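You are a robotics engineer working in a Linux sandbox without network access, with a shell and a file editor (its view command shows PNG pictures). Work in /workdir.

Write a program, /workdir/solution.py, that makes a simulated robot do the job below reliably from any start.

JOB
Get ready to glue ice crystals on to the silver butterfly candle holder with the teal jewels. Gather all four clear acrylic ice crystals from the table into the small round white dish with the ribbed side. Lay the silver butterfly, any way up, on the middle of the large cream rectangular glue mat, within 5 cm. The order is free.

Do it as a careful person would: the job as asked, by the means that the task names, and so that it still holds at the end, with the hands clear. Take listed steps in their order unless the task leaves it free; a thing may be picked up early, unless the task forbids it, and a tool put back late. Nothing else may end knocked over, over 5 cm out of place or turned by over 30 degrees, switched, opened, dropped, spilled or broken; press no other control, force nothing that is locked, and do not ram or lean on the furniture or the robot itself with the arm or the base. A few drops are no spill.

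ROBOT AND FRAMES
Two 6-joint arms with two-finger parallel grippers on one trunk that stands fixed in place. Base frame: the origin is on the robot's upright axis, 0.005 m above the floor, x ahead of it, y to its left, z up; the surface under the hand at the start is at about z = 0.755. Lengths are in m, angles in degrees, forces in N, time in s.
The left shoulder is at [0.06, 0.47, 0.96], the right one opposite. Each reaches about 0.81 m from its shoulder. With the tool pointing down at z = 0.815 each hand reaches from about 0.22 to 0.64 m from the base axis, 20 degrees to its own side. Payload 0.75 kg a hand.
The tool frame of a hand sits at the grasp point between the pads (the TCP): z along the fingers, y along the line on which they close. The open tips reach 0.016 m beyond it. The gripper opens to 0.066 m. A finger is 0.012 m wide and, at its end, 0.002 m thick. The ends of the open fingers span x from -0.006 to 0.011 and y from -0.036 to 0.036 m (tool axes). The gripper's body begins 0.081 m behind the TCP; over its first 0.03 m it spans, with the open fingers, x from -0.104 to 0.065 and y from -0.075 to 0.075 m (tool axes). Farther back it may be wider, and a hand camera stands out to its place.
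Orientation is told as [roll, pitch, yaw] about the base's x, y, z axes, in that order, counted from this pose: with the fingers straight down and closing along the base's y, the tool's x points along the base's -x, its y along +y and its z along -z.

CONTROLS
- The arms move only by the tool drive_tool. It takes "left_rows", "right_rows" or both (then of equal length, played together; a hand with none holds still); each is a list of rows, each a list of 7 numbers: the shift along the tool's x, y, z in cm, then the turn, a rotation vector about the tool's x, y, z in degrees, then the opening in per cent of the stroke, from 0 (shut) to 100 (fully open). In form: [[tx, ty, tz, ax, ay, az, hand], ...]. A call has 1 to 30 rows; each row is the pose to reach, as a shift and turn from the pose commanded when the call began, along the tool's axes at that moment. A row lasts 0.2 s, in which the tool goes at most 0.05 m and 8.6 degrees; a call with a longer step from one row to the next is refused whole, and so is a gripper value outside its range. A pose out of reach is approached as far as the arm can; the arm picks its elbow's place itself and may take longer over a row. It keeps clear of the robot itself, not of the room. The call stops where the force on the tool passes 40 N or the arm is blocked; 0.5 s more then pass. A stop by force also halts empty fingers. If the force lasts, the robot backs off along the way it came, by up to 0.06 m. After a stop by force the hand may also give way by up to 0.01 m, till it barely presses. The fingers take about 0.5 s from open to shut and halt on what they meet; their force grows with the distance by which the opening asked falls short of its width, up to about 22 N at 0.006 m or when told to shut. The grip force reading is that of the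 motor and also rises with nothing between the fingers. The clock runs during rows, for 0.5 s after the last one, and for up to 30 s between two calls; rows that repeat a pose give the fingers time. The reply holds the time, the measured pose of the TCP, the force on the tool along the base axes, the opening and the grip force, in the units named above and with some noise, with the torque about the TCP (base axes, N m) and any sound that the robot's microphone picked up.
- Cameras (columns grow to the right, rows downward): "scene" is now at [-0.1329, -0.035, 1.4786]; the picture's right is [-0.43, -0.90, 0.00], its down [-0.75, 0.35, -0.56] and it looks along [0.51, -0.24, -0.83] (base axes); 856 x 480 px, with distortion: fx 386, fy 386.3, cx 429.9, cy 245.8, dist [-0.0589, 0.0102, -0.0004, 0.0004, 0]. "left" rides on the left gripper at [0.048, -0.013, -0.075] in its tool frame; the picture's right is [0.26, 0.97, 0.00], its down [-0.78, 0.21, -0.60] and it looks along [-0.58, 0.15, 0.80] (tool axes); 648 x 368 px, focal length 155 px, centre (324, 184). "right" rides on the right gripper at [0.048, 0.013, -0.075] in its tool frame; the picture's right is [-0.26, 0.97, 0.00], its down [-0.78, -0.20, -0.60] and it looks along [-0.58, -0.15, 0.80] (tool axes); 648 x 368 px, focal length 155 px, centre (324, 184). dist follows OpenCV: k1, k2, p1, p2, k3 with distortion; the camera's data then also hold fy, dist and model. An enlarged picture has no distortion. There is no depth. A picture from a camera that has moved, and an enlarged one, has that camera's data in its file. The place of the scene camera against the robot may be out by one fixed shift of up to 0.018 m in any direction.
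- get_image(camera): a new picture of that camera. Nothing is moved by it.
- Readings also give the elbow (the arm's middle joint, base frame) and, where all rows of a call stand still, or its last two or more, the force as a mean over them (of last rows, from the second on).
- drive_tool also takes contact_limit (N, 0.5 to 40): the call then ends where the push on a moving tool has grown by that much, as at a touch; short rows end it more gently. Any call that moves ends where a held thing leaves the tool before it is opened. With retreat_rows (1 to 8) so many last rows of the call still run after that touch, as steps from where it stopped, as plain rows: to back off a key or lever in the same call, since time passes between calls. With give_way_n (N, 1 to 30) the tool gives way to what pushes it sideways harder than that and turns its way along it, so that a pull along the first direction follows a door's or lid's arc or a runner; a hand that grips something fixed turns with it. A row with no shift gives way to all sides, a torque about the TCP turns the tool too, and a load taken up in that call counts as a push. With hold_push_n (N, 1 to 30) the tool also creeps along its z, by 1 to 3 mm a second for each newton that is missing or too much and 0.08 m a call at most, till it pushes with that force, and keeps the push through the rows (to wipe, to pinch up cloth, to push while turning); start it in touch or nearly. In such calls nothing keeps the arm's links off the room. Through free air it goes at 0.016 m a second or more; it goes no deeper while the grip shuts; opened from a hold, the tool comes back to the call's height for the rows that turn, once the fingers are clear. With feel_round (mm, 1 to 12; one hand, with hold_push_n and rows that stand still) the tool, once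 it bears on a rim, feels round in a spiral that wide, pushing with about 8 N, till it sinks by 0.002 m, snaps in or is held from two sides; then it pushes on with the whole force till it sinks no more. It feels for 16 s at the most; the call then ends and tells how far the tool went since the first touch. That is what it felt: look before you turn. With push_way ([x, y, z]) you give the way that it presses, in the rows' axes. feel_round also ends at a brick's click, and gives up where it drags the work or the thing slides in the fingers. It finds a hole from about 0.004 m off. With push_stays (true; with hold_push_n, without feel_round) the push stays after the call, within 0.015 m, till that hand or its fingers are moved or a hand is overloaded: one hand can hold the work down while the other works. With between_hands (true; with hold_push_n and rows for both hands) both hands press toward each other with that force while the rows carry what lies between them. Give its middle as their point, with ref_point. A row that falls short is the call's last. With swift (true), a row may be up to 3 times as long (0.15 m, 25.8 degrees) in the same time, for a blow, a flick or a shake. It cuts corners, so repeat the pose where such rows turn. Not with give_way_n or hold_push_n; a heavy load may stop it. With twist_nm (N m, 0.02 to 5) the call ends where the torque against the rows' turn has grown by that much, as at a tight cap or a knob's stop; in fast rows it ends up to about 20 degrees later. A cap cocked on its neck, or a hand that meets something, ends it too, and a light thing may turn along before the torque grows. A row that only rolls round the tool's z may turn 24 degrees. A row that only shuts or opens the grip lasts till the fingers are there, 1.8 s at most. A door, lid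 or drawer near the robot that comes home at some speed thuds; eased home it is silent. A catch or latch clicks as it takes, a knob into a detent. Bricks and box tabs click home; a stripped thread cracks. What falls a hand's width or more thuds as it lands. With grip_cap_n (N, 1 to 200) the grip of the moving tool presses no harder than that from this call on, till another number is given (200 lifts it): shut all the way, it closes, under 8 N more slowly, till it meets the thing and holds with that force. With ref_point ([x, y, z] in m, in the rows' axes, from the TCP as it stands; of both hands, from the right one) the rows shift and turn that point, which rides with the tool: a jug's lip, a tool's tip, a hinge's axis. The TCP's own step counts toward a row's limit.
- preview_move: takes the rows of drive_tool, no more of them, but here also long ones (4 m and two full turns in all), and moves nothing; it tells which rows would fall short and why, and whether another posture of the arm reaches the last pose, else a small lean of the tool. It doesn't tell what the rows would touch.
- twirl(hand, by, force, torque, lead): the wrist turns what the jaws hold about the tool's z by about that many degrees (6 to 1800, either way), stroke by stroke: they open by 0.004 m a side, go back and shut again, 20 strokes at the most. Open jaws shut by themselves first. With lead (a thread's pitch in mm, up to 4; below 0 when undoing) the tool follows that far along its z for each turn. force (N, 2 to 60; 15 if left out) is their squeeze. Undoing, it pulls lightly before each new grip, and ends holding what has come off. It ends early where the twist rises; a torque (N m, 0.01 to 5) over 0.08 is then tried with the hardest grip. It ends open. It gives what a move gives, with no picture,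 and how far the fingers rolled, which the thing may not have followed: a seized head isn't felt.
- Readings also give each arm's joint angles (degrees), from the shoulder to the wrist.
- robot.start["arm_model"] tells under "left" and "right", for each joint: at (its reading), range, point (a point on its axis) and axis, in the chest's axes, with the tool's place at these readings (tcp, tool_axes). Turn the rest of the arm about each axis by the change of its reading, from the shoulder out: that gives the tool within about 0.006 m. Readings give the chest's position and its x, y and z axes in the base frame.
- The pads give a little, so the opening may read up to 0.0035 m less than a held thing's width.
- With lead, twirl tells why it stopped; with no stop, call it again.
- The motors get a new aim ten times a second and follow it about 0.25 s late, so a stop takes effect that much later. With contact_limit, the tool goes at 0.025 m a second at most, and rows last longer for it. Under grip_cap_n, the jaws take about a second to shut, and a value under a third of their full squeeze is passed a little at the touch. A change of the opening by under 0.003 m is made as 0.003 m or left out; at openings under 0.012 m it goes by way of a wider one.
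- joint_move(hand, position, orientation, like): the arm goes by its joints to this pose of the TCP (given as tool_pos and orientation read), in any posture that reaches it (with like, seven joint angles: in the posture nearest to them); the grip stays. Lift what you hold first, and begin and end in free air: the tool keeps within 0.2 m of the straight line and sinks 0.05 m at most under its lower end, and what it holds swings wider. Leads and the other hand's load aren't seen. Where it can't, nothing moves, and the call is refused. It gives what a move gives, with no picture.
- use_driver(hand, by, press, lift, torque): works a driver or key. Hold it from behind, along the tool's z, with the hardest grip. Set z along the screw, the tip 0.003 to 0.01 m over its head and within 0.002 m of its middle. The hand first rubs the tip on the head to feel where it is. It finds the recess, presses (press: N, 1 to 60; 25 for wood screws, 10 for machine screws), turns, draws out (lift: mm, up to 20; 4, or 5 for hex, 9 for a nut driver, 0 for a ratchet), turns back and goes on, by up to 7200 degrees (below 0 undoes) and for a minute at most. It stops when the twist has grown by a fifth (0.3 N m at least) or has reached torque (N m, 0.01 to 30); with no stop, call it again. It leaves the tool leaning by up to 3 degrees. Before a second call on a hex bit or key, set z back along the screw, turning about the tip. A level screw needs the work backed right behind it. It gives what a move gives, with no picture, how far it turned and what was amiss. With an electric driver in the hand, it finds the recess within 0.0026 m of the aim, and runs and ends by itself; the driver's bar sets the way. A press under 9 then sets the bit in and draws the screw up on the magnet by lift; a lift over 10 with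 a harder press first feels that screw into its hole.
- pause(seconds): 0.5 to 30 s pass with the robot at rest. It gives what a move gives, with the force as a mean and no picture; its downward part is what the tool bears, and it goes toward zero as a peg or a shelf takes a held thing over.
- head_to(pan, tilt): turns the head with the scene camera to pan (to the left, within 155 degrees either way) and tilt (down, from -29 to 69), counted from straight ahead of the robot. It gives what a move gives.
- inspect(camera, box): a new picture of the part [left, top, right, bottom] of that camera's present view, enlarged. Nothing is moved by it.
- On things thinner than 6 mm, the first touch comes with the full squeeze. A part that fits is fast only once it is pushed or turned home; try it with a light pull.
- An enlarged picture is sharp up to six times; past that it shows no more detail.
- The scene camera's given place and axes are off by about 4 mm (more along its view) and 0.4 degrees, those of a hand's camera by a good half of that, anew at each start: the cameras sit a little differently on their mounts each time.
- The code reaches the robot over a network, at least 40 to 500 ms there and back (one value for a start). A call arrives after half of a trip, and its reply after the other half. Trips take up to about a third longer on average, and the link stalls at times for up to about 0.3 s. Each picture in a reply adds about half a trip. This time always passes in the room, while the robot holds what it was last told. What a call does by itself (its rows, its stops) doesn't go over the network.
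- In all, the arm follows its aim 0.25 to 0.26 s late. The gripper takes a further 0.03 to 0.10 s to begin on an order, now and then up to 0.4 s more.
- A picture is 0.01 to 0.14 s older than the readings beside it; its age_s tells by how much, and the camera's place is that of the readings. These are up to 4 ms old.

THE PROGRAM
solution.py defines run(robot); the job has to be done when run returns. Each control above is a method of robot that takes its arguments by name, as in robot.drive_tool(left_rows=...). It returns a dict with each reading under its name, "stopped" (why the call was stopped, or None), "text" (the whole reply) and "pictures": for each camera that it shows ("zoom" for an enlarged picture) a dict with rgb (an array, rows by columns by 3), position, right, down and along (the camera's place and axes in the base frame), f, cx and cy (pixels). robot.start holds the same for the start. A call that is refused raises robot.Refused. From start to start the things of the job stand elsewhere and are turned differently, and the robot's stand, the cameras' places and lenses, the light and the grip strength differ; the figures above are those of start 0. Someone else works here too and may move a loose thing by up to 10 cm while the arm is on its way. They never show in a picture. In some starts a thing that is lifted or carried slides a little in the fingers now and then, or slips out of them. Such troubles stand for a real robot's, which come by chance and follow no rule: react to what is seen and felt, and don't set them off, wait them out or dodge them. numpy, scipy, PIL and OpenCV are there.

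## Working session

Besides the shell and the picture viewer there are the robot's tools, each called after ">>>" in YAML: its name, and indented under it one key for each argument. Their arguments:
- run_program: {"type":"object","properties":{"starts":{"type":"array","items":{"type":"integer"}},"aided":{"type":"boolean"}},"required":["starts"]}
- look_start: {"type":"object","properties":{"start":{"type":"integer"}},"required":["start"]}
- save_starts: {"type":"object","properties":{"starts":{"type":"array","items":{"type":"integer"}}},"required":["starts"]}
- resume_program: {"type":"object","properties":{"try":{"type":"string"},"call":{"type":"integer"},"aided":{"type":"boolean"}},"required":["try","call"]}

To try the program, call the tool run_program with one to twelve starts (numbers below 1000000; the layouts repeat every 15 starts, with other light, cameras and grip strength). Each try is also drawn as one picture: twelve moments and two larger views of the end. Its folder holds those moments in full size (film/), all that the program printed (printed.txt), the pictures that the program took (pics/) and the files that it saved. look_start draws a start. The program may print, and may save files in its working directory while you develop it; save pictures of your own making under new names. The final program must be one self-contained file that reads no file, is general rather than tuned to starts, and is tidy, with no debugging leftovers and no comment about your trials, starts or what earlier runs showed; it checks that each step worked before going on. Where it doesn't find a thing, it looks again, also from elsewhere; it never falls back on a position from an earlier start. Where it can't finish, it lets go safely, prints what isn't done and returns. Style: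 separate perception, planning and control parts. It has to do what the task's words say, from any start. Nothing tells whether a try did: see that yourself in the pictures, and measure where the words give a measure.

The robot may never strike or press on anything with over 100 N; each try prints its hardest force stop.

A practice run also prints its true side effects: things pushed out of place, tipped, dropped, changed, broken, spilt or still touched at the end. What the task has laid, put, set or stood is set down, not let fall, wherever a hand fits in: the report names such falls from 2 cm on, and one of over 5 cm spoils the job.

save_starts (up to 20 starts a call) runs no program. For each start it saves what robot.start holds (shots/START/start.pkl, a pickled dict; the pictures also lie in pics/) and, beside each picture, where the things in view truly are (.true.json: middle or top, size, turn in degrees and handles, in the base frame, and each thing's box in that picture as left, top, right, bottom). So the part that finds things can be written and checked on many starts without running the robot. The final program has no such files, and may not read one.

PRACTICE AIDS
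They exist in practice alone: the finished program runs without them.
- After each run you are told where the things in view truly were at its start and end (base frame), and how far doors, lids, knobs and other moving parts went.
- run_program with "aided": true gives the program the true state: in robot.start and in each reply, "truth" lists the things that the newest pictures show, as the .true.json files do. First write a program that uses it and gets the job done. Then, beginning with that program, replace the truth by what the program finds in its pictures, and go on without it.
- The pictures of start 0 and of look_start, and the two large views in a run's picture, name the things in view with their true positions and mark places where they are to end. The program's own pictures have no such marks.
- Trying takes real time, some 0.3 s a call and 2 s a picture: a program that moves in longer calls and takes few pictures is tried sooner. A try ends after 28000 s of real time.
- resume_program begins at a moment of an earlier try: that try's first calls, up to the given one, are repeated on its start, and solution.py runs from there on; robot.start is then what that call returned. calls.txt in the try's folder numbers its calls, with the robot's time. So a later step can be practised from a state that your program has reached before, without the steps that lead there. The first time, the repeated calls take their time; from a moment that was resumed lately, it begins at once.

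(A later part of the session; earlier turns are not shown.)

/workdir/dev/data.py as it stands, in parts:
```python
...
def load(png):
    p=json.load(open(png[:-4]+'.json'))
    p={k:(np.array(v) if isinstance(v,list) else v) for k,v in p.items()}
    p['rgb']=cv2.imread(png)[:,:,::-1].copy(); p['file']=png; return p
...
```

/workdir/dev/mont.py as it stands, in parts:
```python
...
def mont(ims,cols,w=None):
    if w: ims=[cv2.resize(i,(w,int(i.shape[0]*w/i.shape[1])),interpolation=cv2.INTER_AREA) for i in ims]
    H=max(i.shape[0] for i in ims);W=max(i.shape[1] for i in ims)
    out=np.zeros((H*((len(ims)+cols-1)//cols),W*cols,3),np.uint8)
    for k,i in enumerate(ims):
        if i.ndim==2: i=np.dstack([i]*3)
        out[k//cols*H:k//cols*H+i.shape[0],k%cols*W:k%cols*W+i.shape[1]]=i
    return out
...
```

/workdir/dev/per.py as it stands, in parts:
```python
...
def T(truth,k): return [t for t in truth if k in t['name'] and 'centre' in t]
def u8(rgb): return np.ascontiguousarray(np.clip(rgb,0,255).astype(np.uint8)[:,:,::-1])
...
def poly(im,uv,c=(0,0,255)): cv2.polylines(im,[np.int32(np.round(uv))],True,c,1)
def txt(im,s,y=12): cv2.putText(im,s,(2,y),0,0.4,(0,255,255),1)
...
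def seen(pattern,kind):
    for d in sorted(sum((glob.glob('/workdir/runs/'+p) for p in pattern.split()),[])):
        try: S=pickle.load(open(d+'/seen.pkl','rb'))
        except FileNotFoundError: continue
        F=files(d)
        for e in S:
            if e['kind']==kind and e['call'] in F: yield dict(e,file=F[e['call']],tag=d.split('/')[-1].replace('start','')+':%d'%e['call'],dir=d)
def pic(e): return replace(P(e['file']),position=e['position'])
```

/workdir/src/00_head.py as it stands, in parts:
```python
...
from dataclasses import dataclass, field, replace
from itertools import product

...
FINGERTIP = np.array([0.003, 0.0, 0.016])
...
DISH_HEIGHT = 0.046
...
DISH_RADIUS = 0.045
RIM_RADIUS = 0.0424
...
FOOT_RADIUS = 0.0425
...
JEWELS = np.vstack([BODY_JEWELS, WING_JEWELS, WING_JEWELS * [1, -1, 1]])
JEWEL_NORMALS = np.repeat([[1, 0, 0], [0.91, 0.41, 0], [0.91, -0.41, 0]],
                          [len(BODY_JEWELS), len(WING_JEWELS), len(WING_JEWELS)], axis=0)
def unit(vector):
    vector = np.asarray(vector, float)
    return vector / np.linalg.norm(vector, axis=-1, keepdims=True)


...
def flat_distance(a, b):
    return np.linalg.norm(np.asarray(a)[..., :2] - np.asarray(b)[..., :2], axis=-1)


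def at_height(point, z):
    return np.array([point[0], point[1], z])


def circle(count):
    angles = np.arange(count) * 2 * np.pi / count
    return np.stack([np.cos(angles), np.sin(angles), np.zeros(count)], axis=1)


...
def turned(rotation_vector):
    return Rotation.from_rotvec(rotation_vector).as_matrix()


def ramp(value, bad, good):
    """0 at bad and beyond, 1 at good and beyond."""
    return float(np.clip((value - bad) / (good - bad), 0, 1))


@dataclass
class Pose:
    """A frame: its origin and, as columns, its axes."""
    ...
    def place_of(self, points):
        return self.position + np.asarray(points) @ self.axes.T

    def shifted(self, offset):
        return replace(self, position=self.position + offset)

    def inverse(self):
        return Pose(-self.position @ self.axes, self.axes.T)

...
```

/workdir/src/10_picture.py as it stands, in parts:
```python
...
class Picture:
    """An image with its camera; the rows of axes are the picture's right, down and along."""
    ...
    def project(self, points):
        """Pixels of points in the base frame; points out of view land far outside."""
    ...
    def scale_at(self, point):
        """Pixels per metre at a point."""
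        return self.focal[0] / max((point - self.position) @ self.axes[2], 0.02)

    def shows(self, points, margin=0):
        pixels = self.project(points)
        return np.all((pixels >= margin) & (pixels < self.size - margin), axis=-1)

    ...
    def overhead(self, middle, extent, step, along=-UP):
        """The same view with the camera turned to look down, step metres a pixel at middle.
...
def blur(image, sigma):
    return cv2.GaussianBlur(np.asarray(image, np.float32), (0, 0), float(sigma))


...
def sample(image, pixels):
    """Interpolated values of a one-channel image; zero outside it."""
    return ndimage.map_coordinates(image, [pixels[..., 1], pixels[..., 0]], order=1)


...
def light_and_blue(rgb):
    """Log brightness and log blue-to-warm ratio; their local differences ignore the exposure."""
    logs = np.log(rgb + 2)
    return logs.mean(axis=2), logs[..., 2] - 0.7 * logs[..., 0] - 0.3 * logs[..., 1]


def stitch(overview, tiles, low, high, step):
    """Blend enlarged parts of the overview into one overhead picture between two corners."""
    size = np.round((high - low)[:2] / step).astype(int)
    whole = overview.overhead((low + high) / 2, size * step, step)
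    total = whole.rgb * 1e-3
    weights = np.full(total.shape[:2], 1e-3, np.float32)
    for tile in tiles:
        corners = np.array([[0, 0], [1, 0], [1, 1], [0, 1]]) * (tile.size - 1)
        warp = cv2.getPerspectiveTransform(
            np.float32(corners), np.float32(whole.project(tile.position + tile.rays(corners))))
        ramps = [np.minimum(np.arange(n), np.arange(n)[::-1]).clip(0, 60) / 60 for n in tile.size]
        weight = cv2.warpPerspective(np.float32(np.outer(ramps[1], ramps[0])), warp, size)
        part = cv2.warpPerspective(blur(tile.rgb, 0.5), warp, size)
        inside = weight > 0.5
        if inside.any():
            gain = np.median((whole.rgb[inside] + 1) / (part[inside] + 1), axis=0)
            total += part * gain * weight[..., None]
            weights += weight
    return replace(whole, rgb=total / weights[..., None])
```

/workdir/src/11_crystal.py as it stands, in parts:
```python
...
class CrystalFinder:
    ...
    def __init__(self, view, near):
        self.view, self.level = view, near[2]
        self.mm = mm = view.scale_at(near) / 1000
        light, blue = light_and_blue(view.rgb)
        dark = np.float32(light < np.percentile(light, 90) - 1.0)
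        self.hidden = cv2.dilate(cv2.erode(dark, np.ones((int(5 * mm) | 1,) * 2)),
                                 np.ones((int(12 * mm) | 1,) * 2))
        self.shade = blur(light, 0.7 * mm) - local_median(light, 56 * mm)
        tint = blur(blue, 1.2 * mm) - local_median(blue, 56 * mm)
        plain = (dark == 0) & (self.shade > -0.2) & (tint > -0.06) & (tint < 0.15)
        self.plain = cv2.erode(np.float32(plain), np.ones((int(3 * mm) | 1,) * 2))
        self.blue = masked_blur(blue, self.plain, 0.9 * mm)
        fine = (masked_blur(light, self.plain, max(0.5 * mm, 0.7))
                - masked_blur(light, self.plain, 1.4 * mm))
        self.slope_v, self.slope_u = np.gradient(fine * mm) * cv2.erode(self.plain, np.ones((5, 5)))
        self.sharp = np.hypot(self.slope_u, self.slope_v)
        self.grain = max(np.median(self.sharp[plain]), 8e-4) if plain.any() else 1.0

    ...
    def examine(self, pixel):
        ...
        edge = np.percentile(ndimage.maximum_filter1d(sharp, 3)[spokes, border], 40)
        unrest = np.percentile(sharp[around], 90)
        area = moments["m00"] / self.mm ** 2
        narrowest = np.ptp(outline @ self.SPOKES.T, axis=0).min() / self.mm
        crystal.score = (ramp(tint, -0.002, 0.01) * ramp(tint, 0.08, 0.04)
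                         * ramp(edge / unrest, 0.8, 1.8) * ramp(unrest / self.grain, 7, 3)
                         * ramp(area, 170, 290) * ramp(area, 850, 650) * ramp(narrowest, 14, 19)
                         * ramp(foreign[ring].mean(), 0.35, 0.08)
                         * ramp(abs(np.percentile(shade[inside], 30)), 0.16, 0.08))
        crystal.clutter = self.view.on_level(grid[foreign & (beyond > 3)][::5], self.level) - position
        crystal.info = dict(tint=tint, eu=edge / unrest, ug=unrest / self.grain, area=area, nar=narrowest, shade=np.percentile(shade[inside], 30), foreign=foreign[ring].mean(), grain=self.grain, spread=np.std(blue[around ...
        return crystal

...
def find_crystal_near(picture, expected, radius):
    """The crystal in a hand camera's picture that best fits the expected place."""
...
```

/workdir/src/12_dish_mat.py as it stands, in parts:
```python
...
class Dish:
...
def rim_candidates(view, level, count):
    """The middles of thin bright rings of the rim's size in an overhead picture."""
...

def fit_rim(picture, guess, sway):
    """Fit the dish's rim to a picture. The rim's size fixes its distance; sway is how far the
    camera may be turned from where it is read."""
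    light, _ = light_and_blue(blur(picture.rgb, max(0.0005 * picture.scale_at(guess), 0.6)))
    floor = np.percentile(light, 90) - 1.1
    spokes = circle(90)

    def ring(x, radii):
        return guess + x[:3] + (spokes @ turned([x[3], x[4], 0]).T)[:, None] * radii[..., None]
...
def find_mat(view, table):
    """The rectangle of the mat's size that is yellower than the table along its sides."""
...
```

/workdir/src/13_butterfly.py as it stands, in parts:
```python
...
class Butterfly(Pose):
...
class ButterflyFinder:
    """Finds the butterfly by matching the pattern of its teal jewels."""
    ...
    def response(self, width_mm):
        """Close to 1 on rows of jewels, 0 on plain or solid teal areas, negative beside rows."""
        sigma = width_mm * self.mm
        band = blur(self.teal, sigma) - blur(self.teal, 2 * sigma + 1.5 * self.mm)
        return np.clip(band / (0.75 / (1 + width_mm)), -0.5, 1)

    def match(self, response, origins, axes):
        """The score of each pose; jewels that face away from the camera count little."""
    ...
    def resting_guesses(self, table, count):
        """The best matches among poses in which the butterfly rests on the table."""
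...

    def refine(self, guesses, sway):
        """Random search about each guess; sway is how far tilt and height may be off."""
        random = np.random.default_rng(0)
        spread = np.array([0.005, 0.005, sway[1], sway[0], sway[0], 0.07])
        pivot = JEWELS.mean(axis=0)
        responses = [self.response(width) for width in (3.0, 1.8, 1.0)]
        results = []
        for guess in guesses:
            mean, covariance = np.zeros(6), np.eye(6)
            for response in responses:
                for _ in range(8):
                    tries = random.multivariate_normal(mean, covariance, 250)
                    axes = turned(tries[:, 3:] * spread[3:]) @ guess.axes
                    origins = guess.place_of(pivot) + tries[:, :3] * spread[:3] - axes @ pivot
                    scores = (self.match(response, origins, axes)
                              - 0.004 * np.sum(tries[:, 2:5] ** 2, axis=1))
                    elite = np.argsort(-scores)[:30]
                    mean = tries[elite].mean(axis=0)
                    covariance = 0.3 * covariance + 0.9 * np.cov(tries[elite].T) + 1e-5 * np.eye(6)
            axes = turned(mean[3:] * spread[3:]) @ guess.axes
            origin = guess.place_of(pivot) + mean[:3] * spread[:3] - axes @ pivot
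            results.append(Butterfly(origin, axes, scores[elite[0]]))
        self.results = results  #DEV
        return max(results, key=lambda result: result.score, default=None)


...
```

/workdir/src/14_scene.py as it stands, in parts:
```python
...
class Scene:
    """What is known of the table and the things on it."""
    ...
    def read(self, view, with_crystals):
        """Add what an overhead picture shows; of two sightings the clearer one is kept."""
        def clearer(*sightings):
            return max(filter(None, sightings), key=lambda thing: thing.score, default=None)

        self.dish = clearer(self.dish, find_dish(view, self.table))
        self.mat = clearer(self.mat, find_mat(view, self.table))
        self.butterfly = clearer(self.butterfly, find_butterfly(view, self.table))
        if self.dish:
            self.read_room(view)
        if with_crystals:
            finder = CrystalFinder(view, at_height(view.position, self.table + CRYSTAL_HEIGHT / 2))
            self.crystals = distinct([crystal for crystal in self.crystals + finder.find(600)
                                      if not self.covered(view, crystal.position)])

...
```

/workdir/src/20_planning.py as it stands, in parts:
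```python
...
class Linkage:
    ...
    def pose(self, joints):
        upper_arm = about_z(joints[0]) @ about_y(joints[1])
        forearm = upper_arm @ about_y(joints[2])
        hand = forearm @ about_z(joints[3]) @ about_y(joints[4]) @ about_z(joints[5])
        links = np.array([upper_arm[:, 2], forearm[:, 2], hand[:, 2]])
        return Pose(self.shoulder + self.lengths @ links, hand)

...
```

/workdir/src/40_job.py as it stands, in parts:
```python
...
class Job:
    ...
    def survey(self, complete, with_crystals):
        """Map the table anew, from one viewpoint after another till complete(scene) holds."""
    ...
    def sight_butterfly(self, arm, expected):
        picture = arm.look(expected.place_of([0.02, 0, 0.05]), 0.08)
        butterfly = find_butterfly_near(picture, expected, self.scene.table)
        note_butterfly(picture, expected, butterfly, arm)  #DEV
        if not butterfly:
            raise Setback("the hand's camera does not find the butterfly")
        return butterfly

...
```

View /workdir/tmp/a.png

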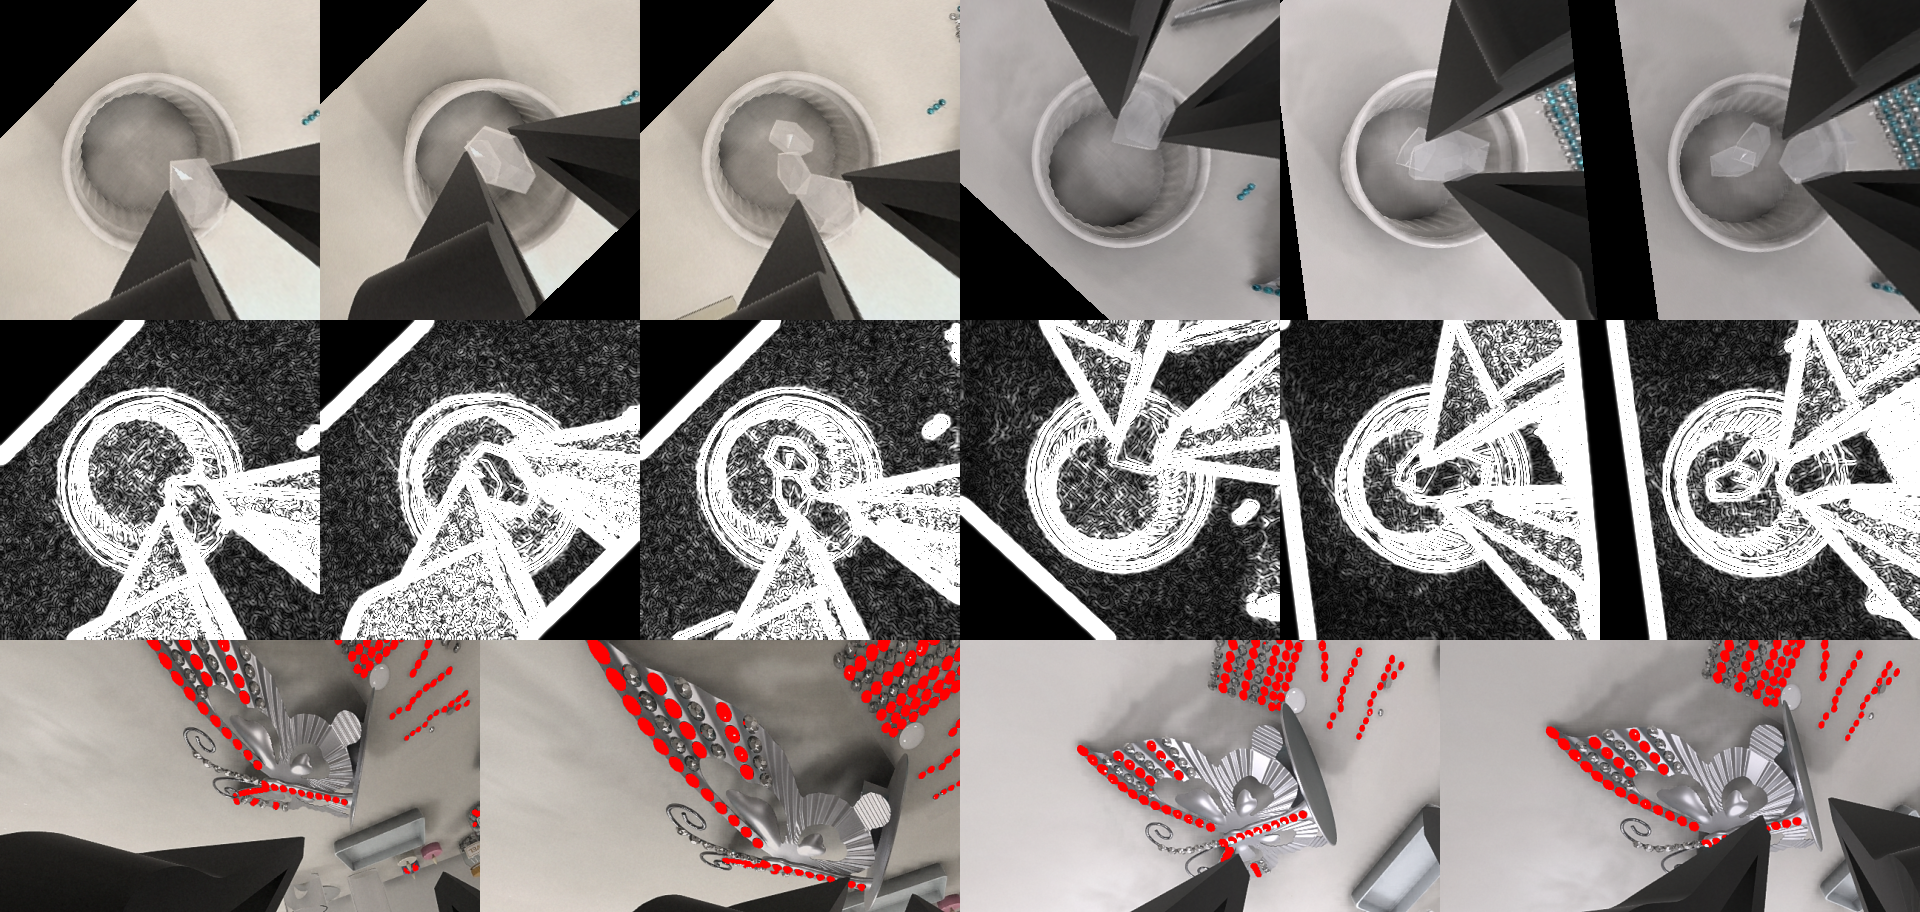

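```bash
cd /workdir && cat > dev/ed.py <<'E'
def sub(f,a,b):
    f='/workdir/src/'+f; s=open(f).read(); assert a in s,(f,a); open(f,'w').write(s.replace(a,b))
def cut(f,a,b,new):
    f='/workdir/src/'+f; s=open(f).read(); i=s.index(a); j=s.index(b,i) if b else len(s); open(f,'w').write(s[:i]+new+s[j:])
E
cd dev && python3 - <<'E'
from ed import *
sub('10_picture.py','def stitch(','''def climb(stages, dimensions):
    """Cross-entropy search from zero for the parameters with the highest score. Each stage
    scores a batch of parameter rows, the later ones more sharply."""
    random = np.random.default_rng(0)
    mean, covariance = np.zeros(dimensions), np.eye(dimensions)
    for score in stages:
        for _ in range(8):
            tries = random.multivariate_normal(mean, covariance, 250)
            elite = tries[np.argsort(-score(tries))[:30]]
            mean = elite.mean(axis=0)
            covariance = 0.3 * covariance + 0.9 * np.cov(elite.T) + 1e-5 * np.eye(dimensions)
    return mean


def stitch(''')
sub('00_head.py','from itertools','from functools import partial\nfrom itertools')
cut('12_dish_mat.py','def fit_rim','@dataclass\nclass Mat','''class DishFinder:
    """Finds the dish in an overhead picture by its rim: a bright ring with a sharp outer edge,
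    darker within, and calm outside except where the ribbed wall shows."""
    SPOKES = circle(72)

    def __init__(self, view, level):
        self.view, self.level = view, level
        self.mm = mm = view.scale_at(at_height(view.position, level)) / 1000
        self.light, _ = light_and_blue(view.rgb)
        self.clear = cv2.erode(np.float32(self.light > np.percentile(self.light, 90) - 1.1),
                               np.ones((int(7 * mm) | 1,) * 2))
        fine = blur(self.light, max(0.5 * mm, 0.7)) - blur(self.light, 1.2 * mm)
        sharp = np.hypot(*np.gradient(fine * mm))
        self.edges = np.minimum(np.log1p(sharp / 0.004) / 2.5, 1)

    def evidence(self, light, edges, middles, tilts):
        """For each candidate rim and spoke: how well it fits, and whether it is in clear view."""
        spokes = self.SPOKES @ turned(np.c_[tilts, np.zeros(len(tilts))]).transpose(0, 2, 1)

        def at(image, radius):
            return sample(image, self.view.project(middles[:, None] + radius * spokes))

        walled = np.sum(spokes * (self.view.position - middles)[:, None], axis=2) > 0.058
        top = at(light, RIM_RADIUS)
        fit = (at(edges, DISH_RADIUS) - np.where(walled, 0.3, at(edges, DISH_RADIUS + 0.004))
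               + 0.5 * np.tanh((top - at(light, RIM_RADIUS - 0.0045)) / 0.12)
               + 0.2 * np.tanh((top - at(light, 0.03)) / 0.1))
        return fit, at(self.clear, DISH_RADIUS)

    def fit(self, guess, sway):
        """The best rim near a guess; sway is how far tilt and height may be off."""
        sight = (guess - self.view.position) / (guess[2] - self.view.position[2])
        shifts = np.array([[0.004, 0, 0], [0, 0.004, 0], sway[1] * sight])

        def score(light, edges, tries):
            fit, clear = self.evidence(light, edges, guess + tries[:, :3] @ shifts, tries[:, 3:] * sway[0])
            return (np.sum(fit * clear, axis=1) / np.maximum(clear.sum(axis=1), 45)
                    - 0.004 * np.sum(tries[:, 2:] ** 2, axis=1))

        stages = [partial(score, blur(self.light, width * self.mm), blur(self.edges, width * self.mm))
                  for width in (1.5, 0.5)]
        best = climb(stages, 5)
        self.tilt = np.degrees(best[3:] * sway[0])  #DEV
        return Dish(guess + best[:3] @ shifts, stages[-1](best[None])[0])


def find_dish(view, table):
    """The dish in an overhead picture from the distant scene camera."""
    finder = DishFinder(view, table + DISH_HEIGHT)
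    dishes = [finder.fit(guess, (0.002, 0.001)) for guess in rim_candidates(view, finder.level, 6)]
    find_dish.all = dishes  #DEV
    return max((d for d in dishes if d.score > 0.7), key=lambda d: d.score, default=None)


def find_dish_near(picture, expected):
    """The dish in a hand camera's picture, close to where its rim is expected."""
    finder = DishFinder(picture.overhead(expected, 0.2, 0.0005), expected[2])
    guesses = [expected] + rim_candidates(finder.view, finder.level, 3)
    dish = max((finder.fit(guess, (0.05, 0.005)) for guess in guesses), key=lambda d: d.score)
    return dish if dish.score > 0.55 else None


''')
cut('13_butterfly.py','    def refine(',None,'''    def refine(self, guess, sway):
        """The best pose near a guess; sway is how far tilt and height may be off."""
        spread = np.array([0.006, 0.006, sway[1], sway[0], sway[0], 0.07])
        pivot = JEWELS.mean(axis=0)

        def poses(tries):
            axes = turned(tries[:, 3:] * spread[3:]) @ guess.axes
            return guess.place_of(pivot) + tries[:, :3] * spread[:3] - axes @ pivot, axes

        def score(response, tries):
            return self.match(response, *poses(tries)) - 0.004 * np.sum(tries[:, 2:5] ** 2, axis=1)

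        stages = [partial(score, self.response(width)) for width in (3.0, 1.8, 1.0)]
        best = climb(stages, 6)[None]
        origins, axes = poses(best)
        return Butterfly(origins[0], axes[0], stages[-1](best)[0])

    def pin_down(self, guess):
        """Match single jewels of a close view, from many starts round a guess. The score is the
        number of jewels that fit."""
        blobs = np.uint8(ndimage.binary_opening(ndimage.binary_fill_holes(self.teal), iterations=2))
        centres = cv2.connectedComponentsWithStats(blobs, connectivity=4)[3][1:]
        if len(centres) < 8:
            return replace(guess, score=0.0)
        rays, camera = unit(self.picture.rays(centres)), self.picture.position
        random, count, pivot = np.random.default_rng(0), 150, JEWELS.mean(axis=0)
        middles = guess.place_of(pivot) + random.normal(0, 0.004, (count, 3))
        axes = turned(random.normal(0, 0.05, (count, 3))) @ guess.axes
        facing = np.sum(JEWEL_NORMALS @ guess.axes.T * unit(camera - guess.place_of(JEWELS)), axis=1)
        for tolerance in np.geomspace(0.004, 0.0005, 16):
            arms = (JEWELS[facing > 0.1] - pivot) @ axes.transpose(0, 2, 1)
            sights = middles[:, None] + arms - camera
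            nearest = rays[np.argmax(sights @ rays.T, axis=2)]
            across = np.eye(3) - nearest[..., None] * nearest[..., None, :]
            errors = np.einsum("njab,njb->nja", across, sights)
            weights = np.exp(-0.5 * np.sum(errors ** 2, axis=2) / tolerance ** 2)
            slopes = np.concatenate([across, np.cross(arms[:, :, None], across)], axis=3)
            normal = np.einsum("nj,njak,njal->nkl", weights, slopes, slopes)
            pull = np.einsum("nj,njak,nja->nk", weights, slopes, errors)
            steps = -np.linalg.solve(normal + np.diag([0.03] * 3 + [2e-4] * 3), pull[..., None])[..., 0]
            middles, axes = middles + steps[:, :3], turned(steps[:, 3:]) @ axes
        best = weights.sum(axis=1).argmax()
        self.info = (np.nonzero(facing > 0.1)[0], nearest[best], weights[best], np.sort(weights.sum(axis=1))[::-1])  #DEV
        return Butterfly(middles[best] - axes[best] @ pivot, axes[best], weights[best].sum())


def best_of(sightings):
    return max(filter(None, sightings), key=lambda sighting: sighting.score, default=None)


def find_butterfly(view, table):
    """The resting butterfly in an overhead picture from the scene camera."""
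    finder = ButterflyFinder(view, at_height(view.position, table + 0.035))
    butterfly = best_of(finder.refine(guess, (0.01, 0.003)) for guess in finder.resting_guesses(table, 3))
    return butterfly if butterfly and butterfly.score > 0.5 else None


def find_butterfly_near(picture, expected):
    """The butterfly in a hand camera's picture, close to the expected pose."""
    finder = ButterflyFinder(picture, expected.place_of(JEWELS.mean(axis=0)))
    butterfly = best_of(map(finder.pin_down, [expected, finder.refine(expected, (0.07, 0.007))]))
    if butterfly.score < 18:
        wider = best_of(finder.refine(expected.shifted(0.018 * way), (0.07, 0.007)) for way in circle(6))
        butterfly = best_of([butterfly, finder.pin_down(wider)])
    find_butterfly_near.last = butterfly  #DEV
    return butterfly if butterfly.score > 12 else None


''')
cut('14_scene.py','        def clearer','        if self.dish:\n            self.read_room','''        self.dish = best_of([self.dish, find_dish(view, self.table)])
        self.mat = best_of([self.mat, find_mat(view, self.table)])
        self.butterfly = best_of([self.butterfly, find_butterfly(view, self.table)])
''')
sub('11_crystal.py','(self.shade > -0.2)','(self.shade > -0.45)')
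sub('11_crystal.py','''* ramp(abs(np.percentile(shade[inside], 30)), 0.16, 0.08))''','''* ramp(np.percentile(np.abs(blue[around] - np.median(blue[around])), 65), 0.018, 0.009)
                         * ramp(np.median(shade[inside]) - np.median(shade[around]), -0.16, -0.08))''')
sub('11_crystal.py','spread=np.std(blue[around])','spread=np.percentile(np.abs(blue[around] - np.median(blue[around])), 65)')
E
cd ..; sed -i 's/find_butterfly_near(picture, expected, self.scene.table)/find_butterfly_near(picture, expected)/' src/40_job.py
cat > dev/v1.py <<'E'
from per import *
A=[]; pat=sys.argv[1]
for e in list(seen(pat,'dish')):
    p=pic(e); t0=time.time(); d=find_dish_near(p,e['expected']); t=[t.get('centre',t.get('top')) for t in e['truth'] if 'bead' in t['name']]
    print(e['tag'],d and ('%.2f'%d.score,t and ((d.rim-at_height(t[0],e['expected'][2]))*1000).round(1)),'%.1fs'%(time.time()-t0))
for e in list(seen(pat,'butterfly'))[:12]:
    p=pic(e); im=u8(p.rgb); t0=time.time(); find_butterfly_near(p,Butterfly(*e['expected'])); b=find_butterfly_near.last; txt(im,e['tag']); poly(im,p.project(b.place_of(FOOT_RADIUS*circle(60))))
    for u in p.project(b.place_of(JEWELS)): cv2.circle(im,(int(u[0]),int(u[1])),2,(0,0,255),-1)
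    f=ButterflyFinder(p,b.middle); f.pin_down(b); sc=f.info[3]
    A.append(im); t=T(e['truth'],'jewelled'); print(e['tag'],'%.1f'%b.score,(sc>sc[0]-.5).sum(),sc[sc<sc[0]-.5][:1].round(1),t and ((b.middle-t[0]['centre'])*1000).round(1),'tip',((b.inverse()@Pose(*e['hand'])).place_of(FINGERTIP)*1000).round(1),'up',b.axes[2].round(2),'%.1fs'%(time.time()-t0))
cv2.imwrite('tmp/a.png',mont(A,4,480))
print([(lambda c:c and round(c.score,2))(find_crystal_near(pic(e),e['expected'],e['radius'])) for e in seen(pat,'crystal')])
E
python3 dev/v1.py '010*'; cat > dev/t14.py <<'E'
from per import *
for s in range(12):
    S=data.survey(f'runs/004_start{s}'); W=Picture(**pickle.load(open(f'tmp/W{s}.pkl','rb'))); sc=Scene(0.755); sc.read(W,True)
    tr=np.array([t['centre'] for t in T(S['truth'],'crystal')]); ok=[flat_distance(tr,c.position).min()<0.04 for c in sc.crystals]
    print(s,np.round(sorted([x.score for x in find_dish.all])[::-1][:3],2),'T',[round(c.score,2) for c,k in zip(sc.crystals,ok) if k],'F',[round(c.score,2) for c,k in zip(sc.crystals,ok) if not k])
E
python3 dev/t14.py
```

```text
010_1:55 ('1.18', array([-0.7, -1.9,  0.6])) 0.6s
010_1:61 ('1.09', array([-0.7, -1.1, -0.9])) 0.6s
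010_1:90 ('1.14', array([-1.3, -0.9, -0.2])) 0.6s
010_1:100 ('0.98', array([-0.5,  0.3, -1.2])) 0.6s
010_1:371 ('1.16', array([-0.8, -1.3,  0.3])) 0.6s
010_1:379 ('1.25', array([-0.2, -0.7, -0.8])) 0.6s
010_3:55 ('1.31', array([ 3.9,  4.1, -0. ])) 0.6s
010_3:61 ('1.08', array([ 3. ,  4.1, -0.3])) 0.6s
010_3:213 ('1.29', array([-0.4,  2.7,  0.4])) 0.6s
010_3:224 ('0.83', array([-2.2,  3.5, -1.3])) 0.6s
010_3:363 ('1.28', array([ 0.6,  1.4, -0.3])) 0.6s
010_3:372 ('1.16', array([ 1. ,  1.1, -0.5])) 0.6s
010_1:503 25.7 49 [12.6] [ 1.4 -2.  -0.4] tip [ 91.4  29.6 -13.9] up [ 0.94 -0.   -0.35] 0.3s
010_1:505 25.4 45 [13.9] [ 1.8 -0.3  0.5] tip [52.6 29.2  1.4] up [ 0.94 -0.02 -0.35] 0.3s
010_1:508 21.6 71 [11.3] [ 1.9 -0.4  0.5] tip [33.8 16.3  0.7] up [ 0.93 -0.01 -0.36] 0.3s
010_1:511 23.9 46 [13.5] [ 2.1 -0.   1. ] tip [31.5 19.9 -0.4] up [ 0.93 -0.02 -0.36] 0.3s
010_1:513 24.2 47 [14.] [2.2 1.3 0.5] tip [31.6 19.8 -0.2] up [ 0.87 -0.04 -0.5 ] 0.3s
010_1:515 23.0 44 [17.8] [1.9 0.1 1.4] tip [31.8 20.5 -0.4] up [ 0.86 -0.04 -0.51] 0.3s
010_1:524 22.0 60 [19.3] [ 1.4 -0.4  1.6] tip [32.4 20.1 -0.4] up [ 0.94 -0.01 -0.35] 0.3s
010_1:526 21.4 69 [13.7] [ 1.9 -0.3  1.5] tip [24.  23.7  5.6] up [ 0.94 -0.   -0.35] 0.3s
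010_3:497 23.1 46 [11.5] [ 6.3 -0.8 -1.2] tip [ 91.   21.9 -12.4] up [ 0.93 -0.03 -0.36] 0.4s
010_3:499 22.1 59 [11.8] [5.1 1.  0.2] tip [55.8 20.9  1.3] up [ 0.93 -0.04 -0.38] 0.4s
010_3:505 15.9 45 [9.7] [ 5.1  0.6 -1. ] tip [39.  13.2  1.8] up [ 0.92 -0.05 -0.39] 0.8s
010_3:531 27.1 41 [13.5] [ 6.2 -0.5  1.3] tip [ 90.1  17.4 -12.2] up [ 0.93 -0.06 -0.36] 0.3s
[1.0, 0.96, 1.0, 0.76, 1.0, 1.0, 0.82, 1.0, 1.0, 0.95, 0.96, 1.0, 0.97, 1.0, 0.99, 0.95, 1.0, 1.0, 0.88, 0.98, 1.0, 0.95, 0.95, 1.0, 1.0, 1.0, 1.0, 1.0, 0.96, 1.0, 0.94, 1.0, 1.0, 0.93, 0.97, 1.0, 1.0, 1.0, 0.95, 1.0, 1.0, 0.86, 1.0, 1.0, 0.88, 1.0, 1.0, 0.96, 1.0, 1.0, 0.96, 0.77, 1.0, 0.89, 1.0, 1.0, 0.47, 1.0, 1.0, 1.0, 1.0, 1.0, 1.0, 1.0, 1.0, 0.45, 0.7, 1.0, 0.61, 1.0, 1.0, 0.56]
0 [1.15 0.71 0.44] T [1.0, 1.0, 1.0] F [0.13, 0.13]
1 [1.07 0.66 0.46] T [1.0, 1.0, 1.0, 0.93] F []
2 [1.03 0.48 0.46] T [1.0, 1.0, 0.97, 0.94] F [0.12]
3 [1.12 0.46 0.44] T [1.0, 1.0, 1.0, 1.0] F [0.22]
4 [0.92 0.48 0.46] T [0.96, 0.69, 0.42, 0.32] F []
5 [1.12 0.89 0.48] T [1.0, 0.9, 0.78, 0.59] F [0.08]
6 [1.1  0.49 0.41] T [1.0, 1.0, 1.0, 1.0] F [0.16, 0.16, 0.11]
7 [1.19 1.19 0.73] T [1.0, 1.0, 1.0, 0.75] F [0.09]
8 [1.02 0.53 0.51] T [1.0, 0.7, 0.7, 0.36] F []
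9 [0.82 0.73 0.47] T [1.0, 0.69, 0.51, 0.43] F []
10 [1.02 0.79 0.47] T [1.0, 0.78, 0.74, 0.45] F []
11 [1.09 0.79 0.42] T [1.0, 1.0, 1.0, 0.9] F [0.45, 0.28, 0.17, 0.15, 0.13, 0.1]
```

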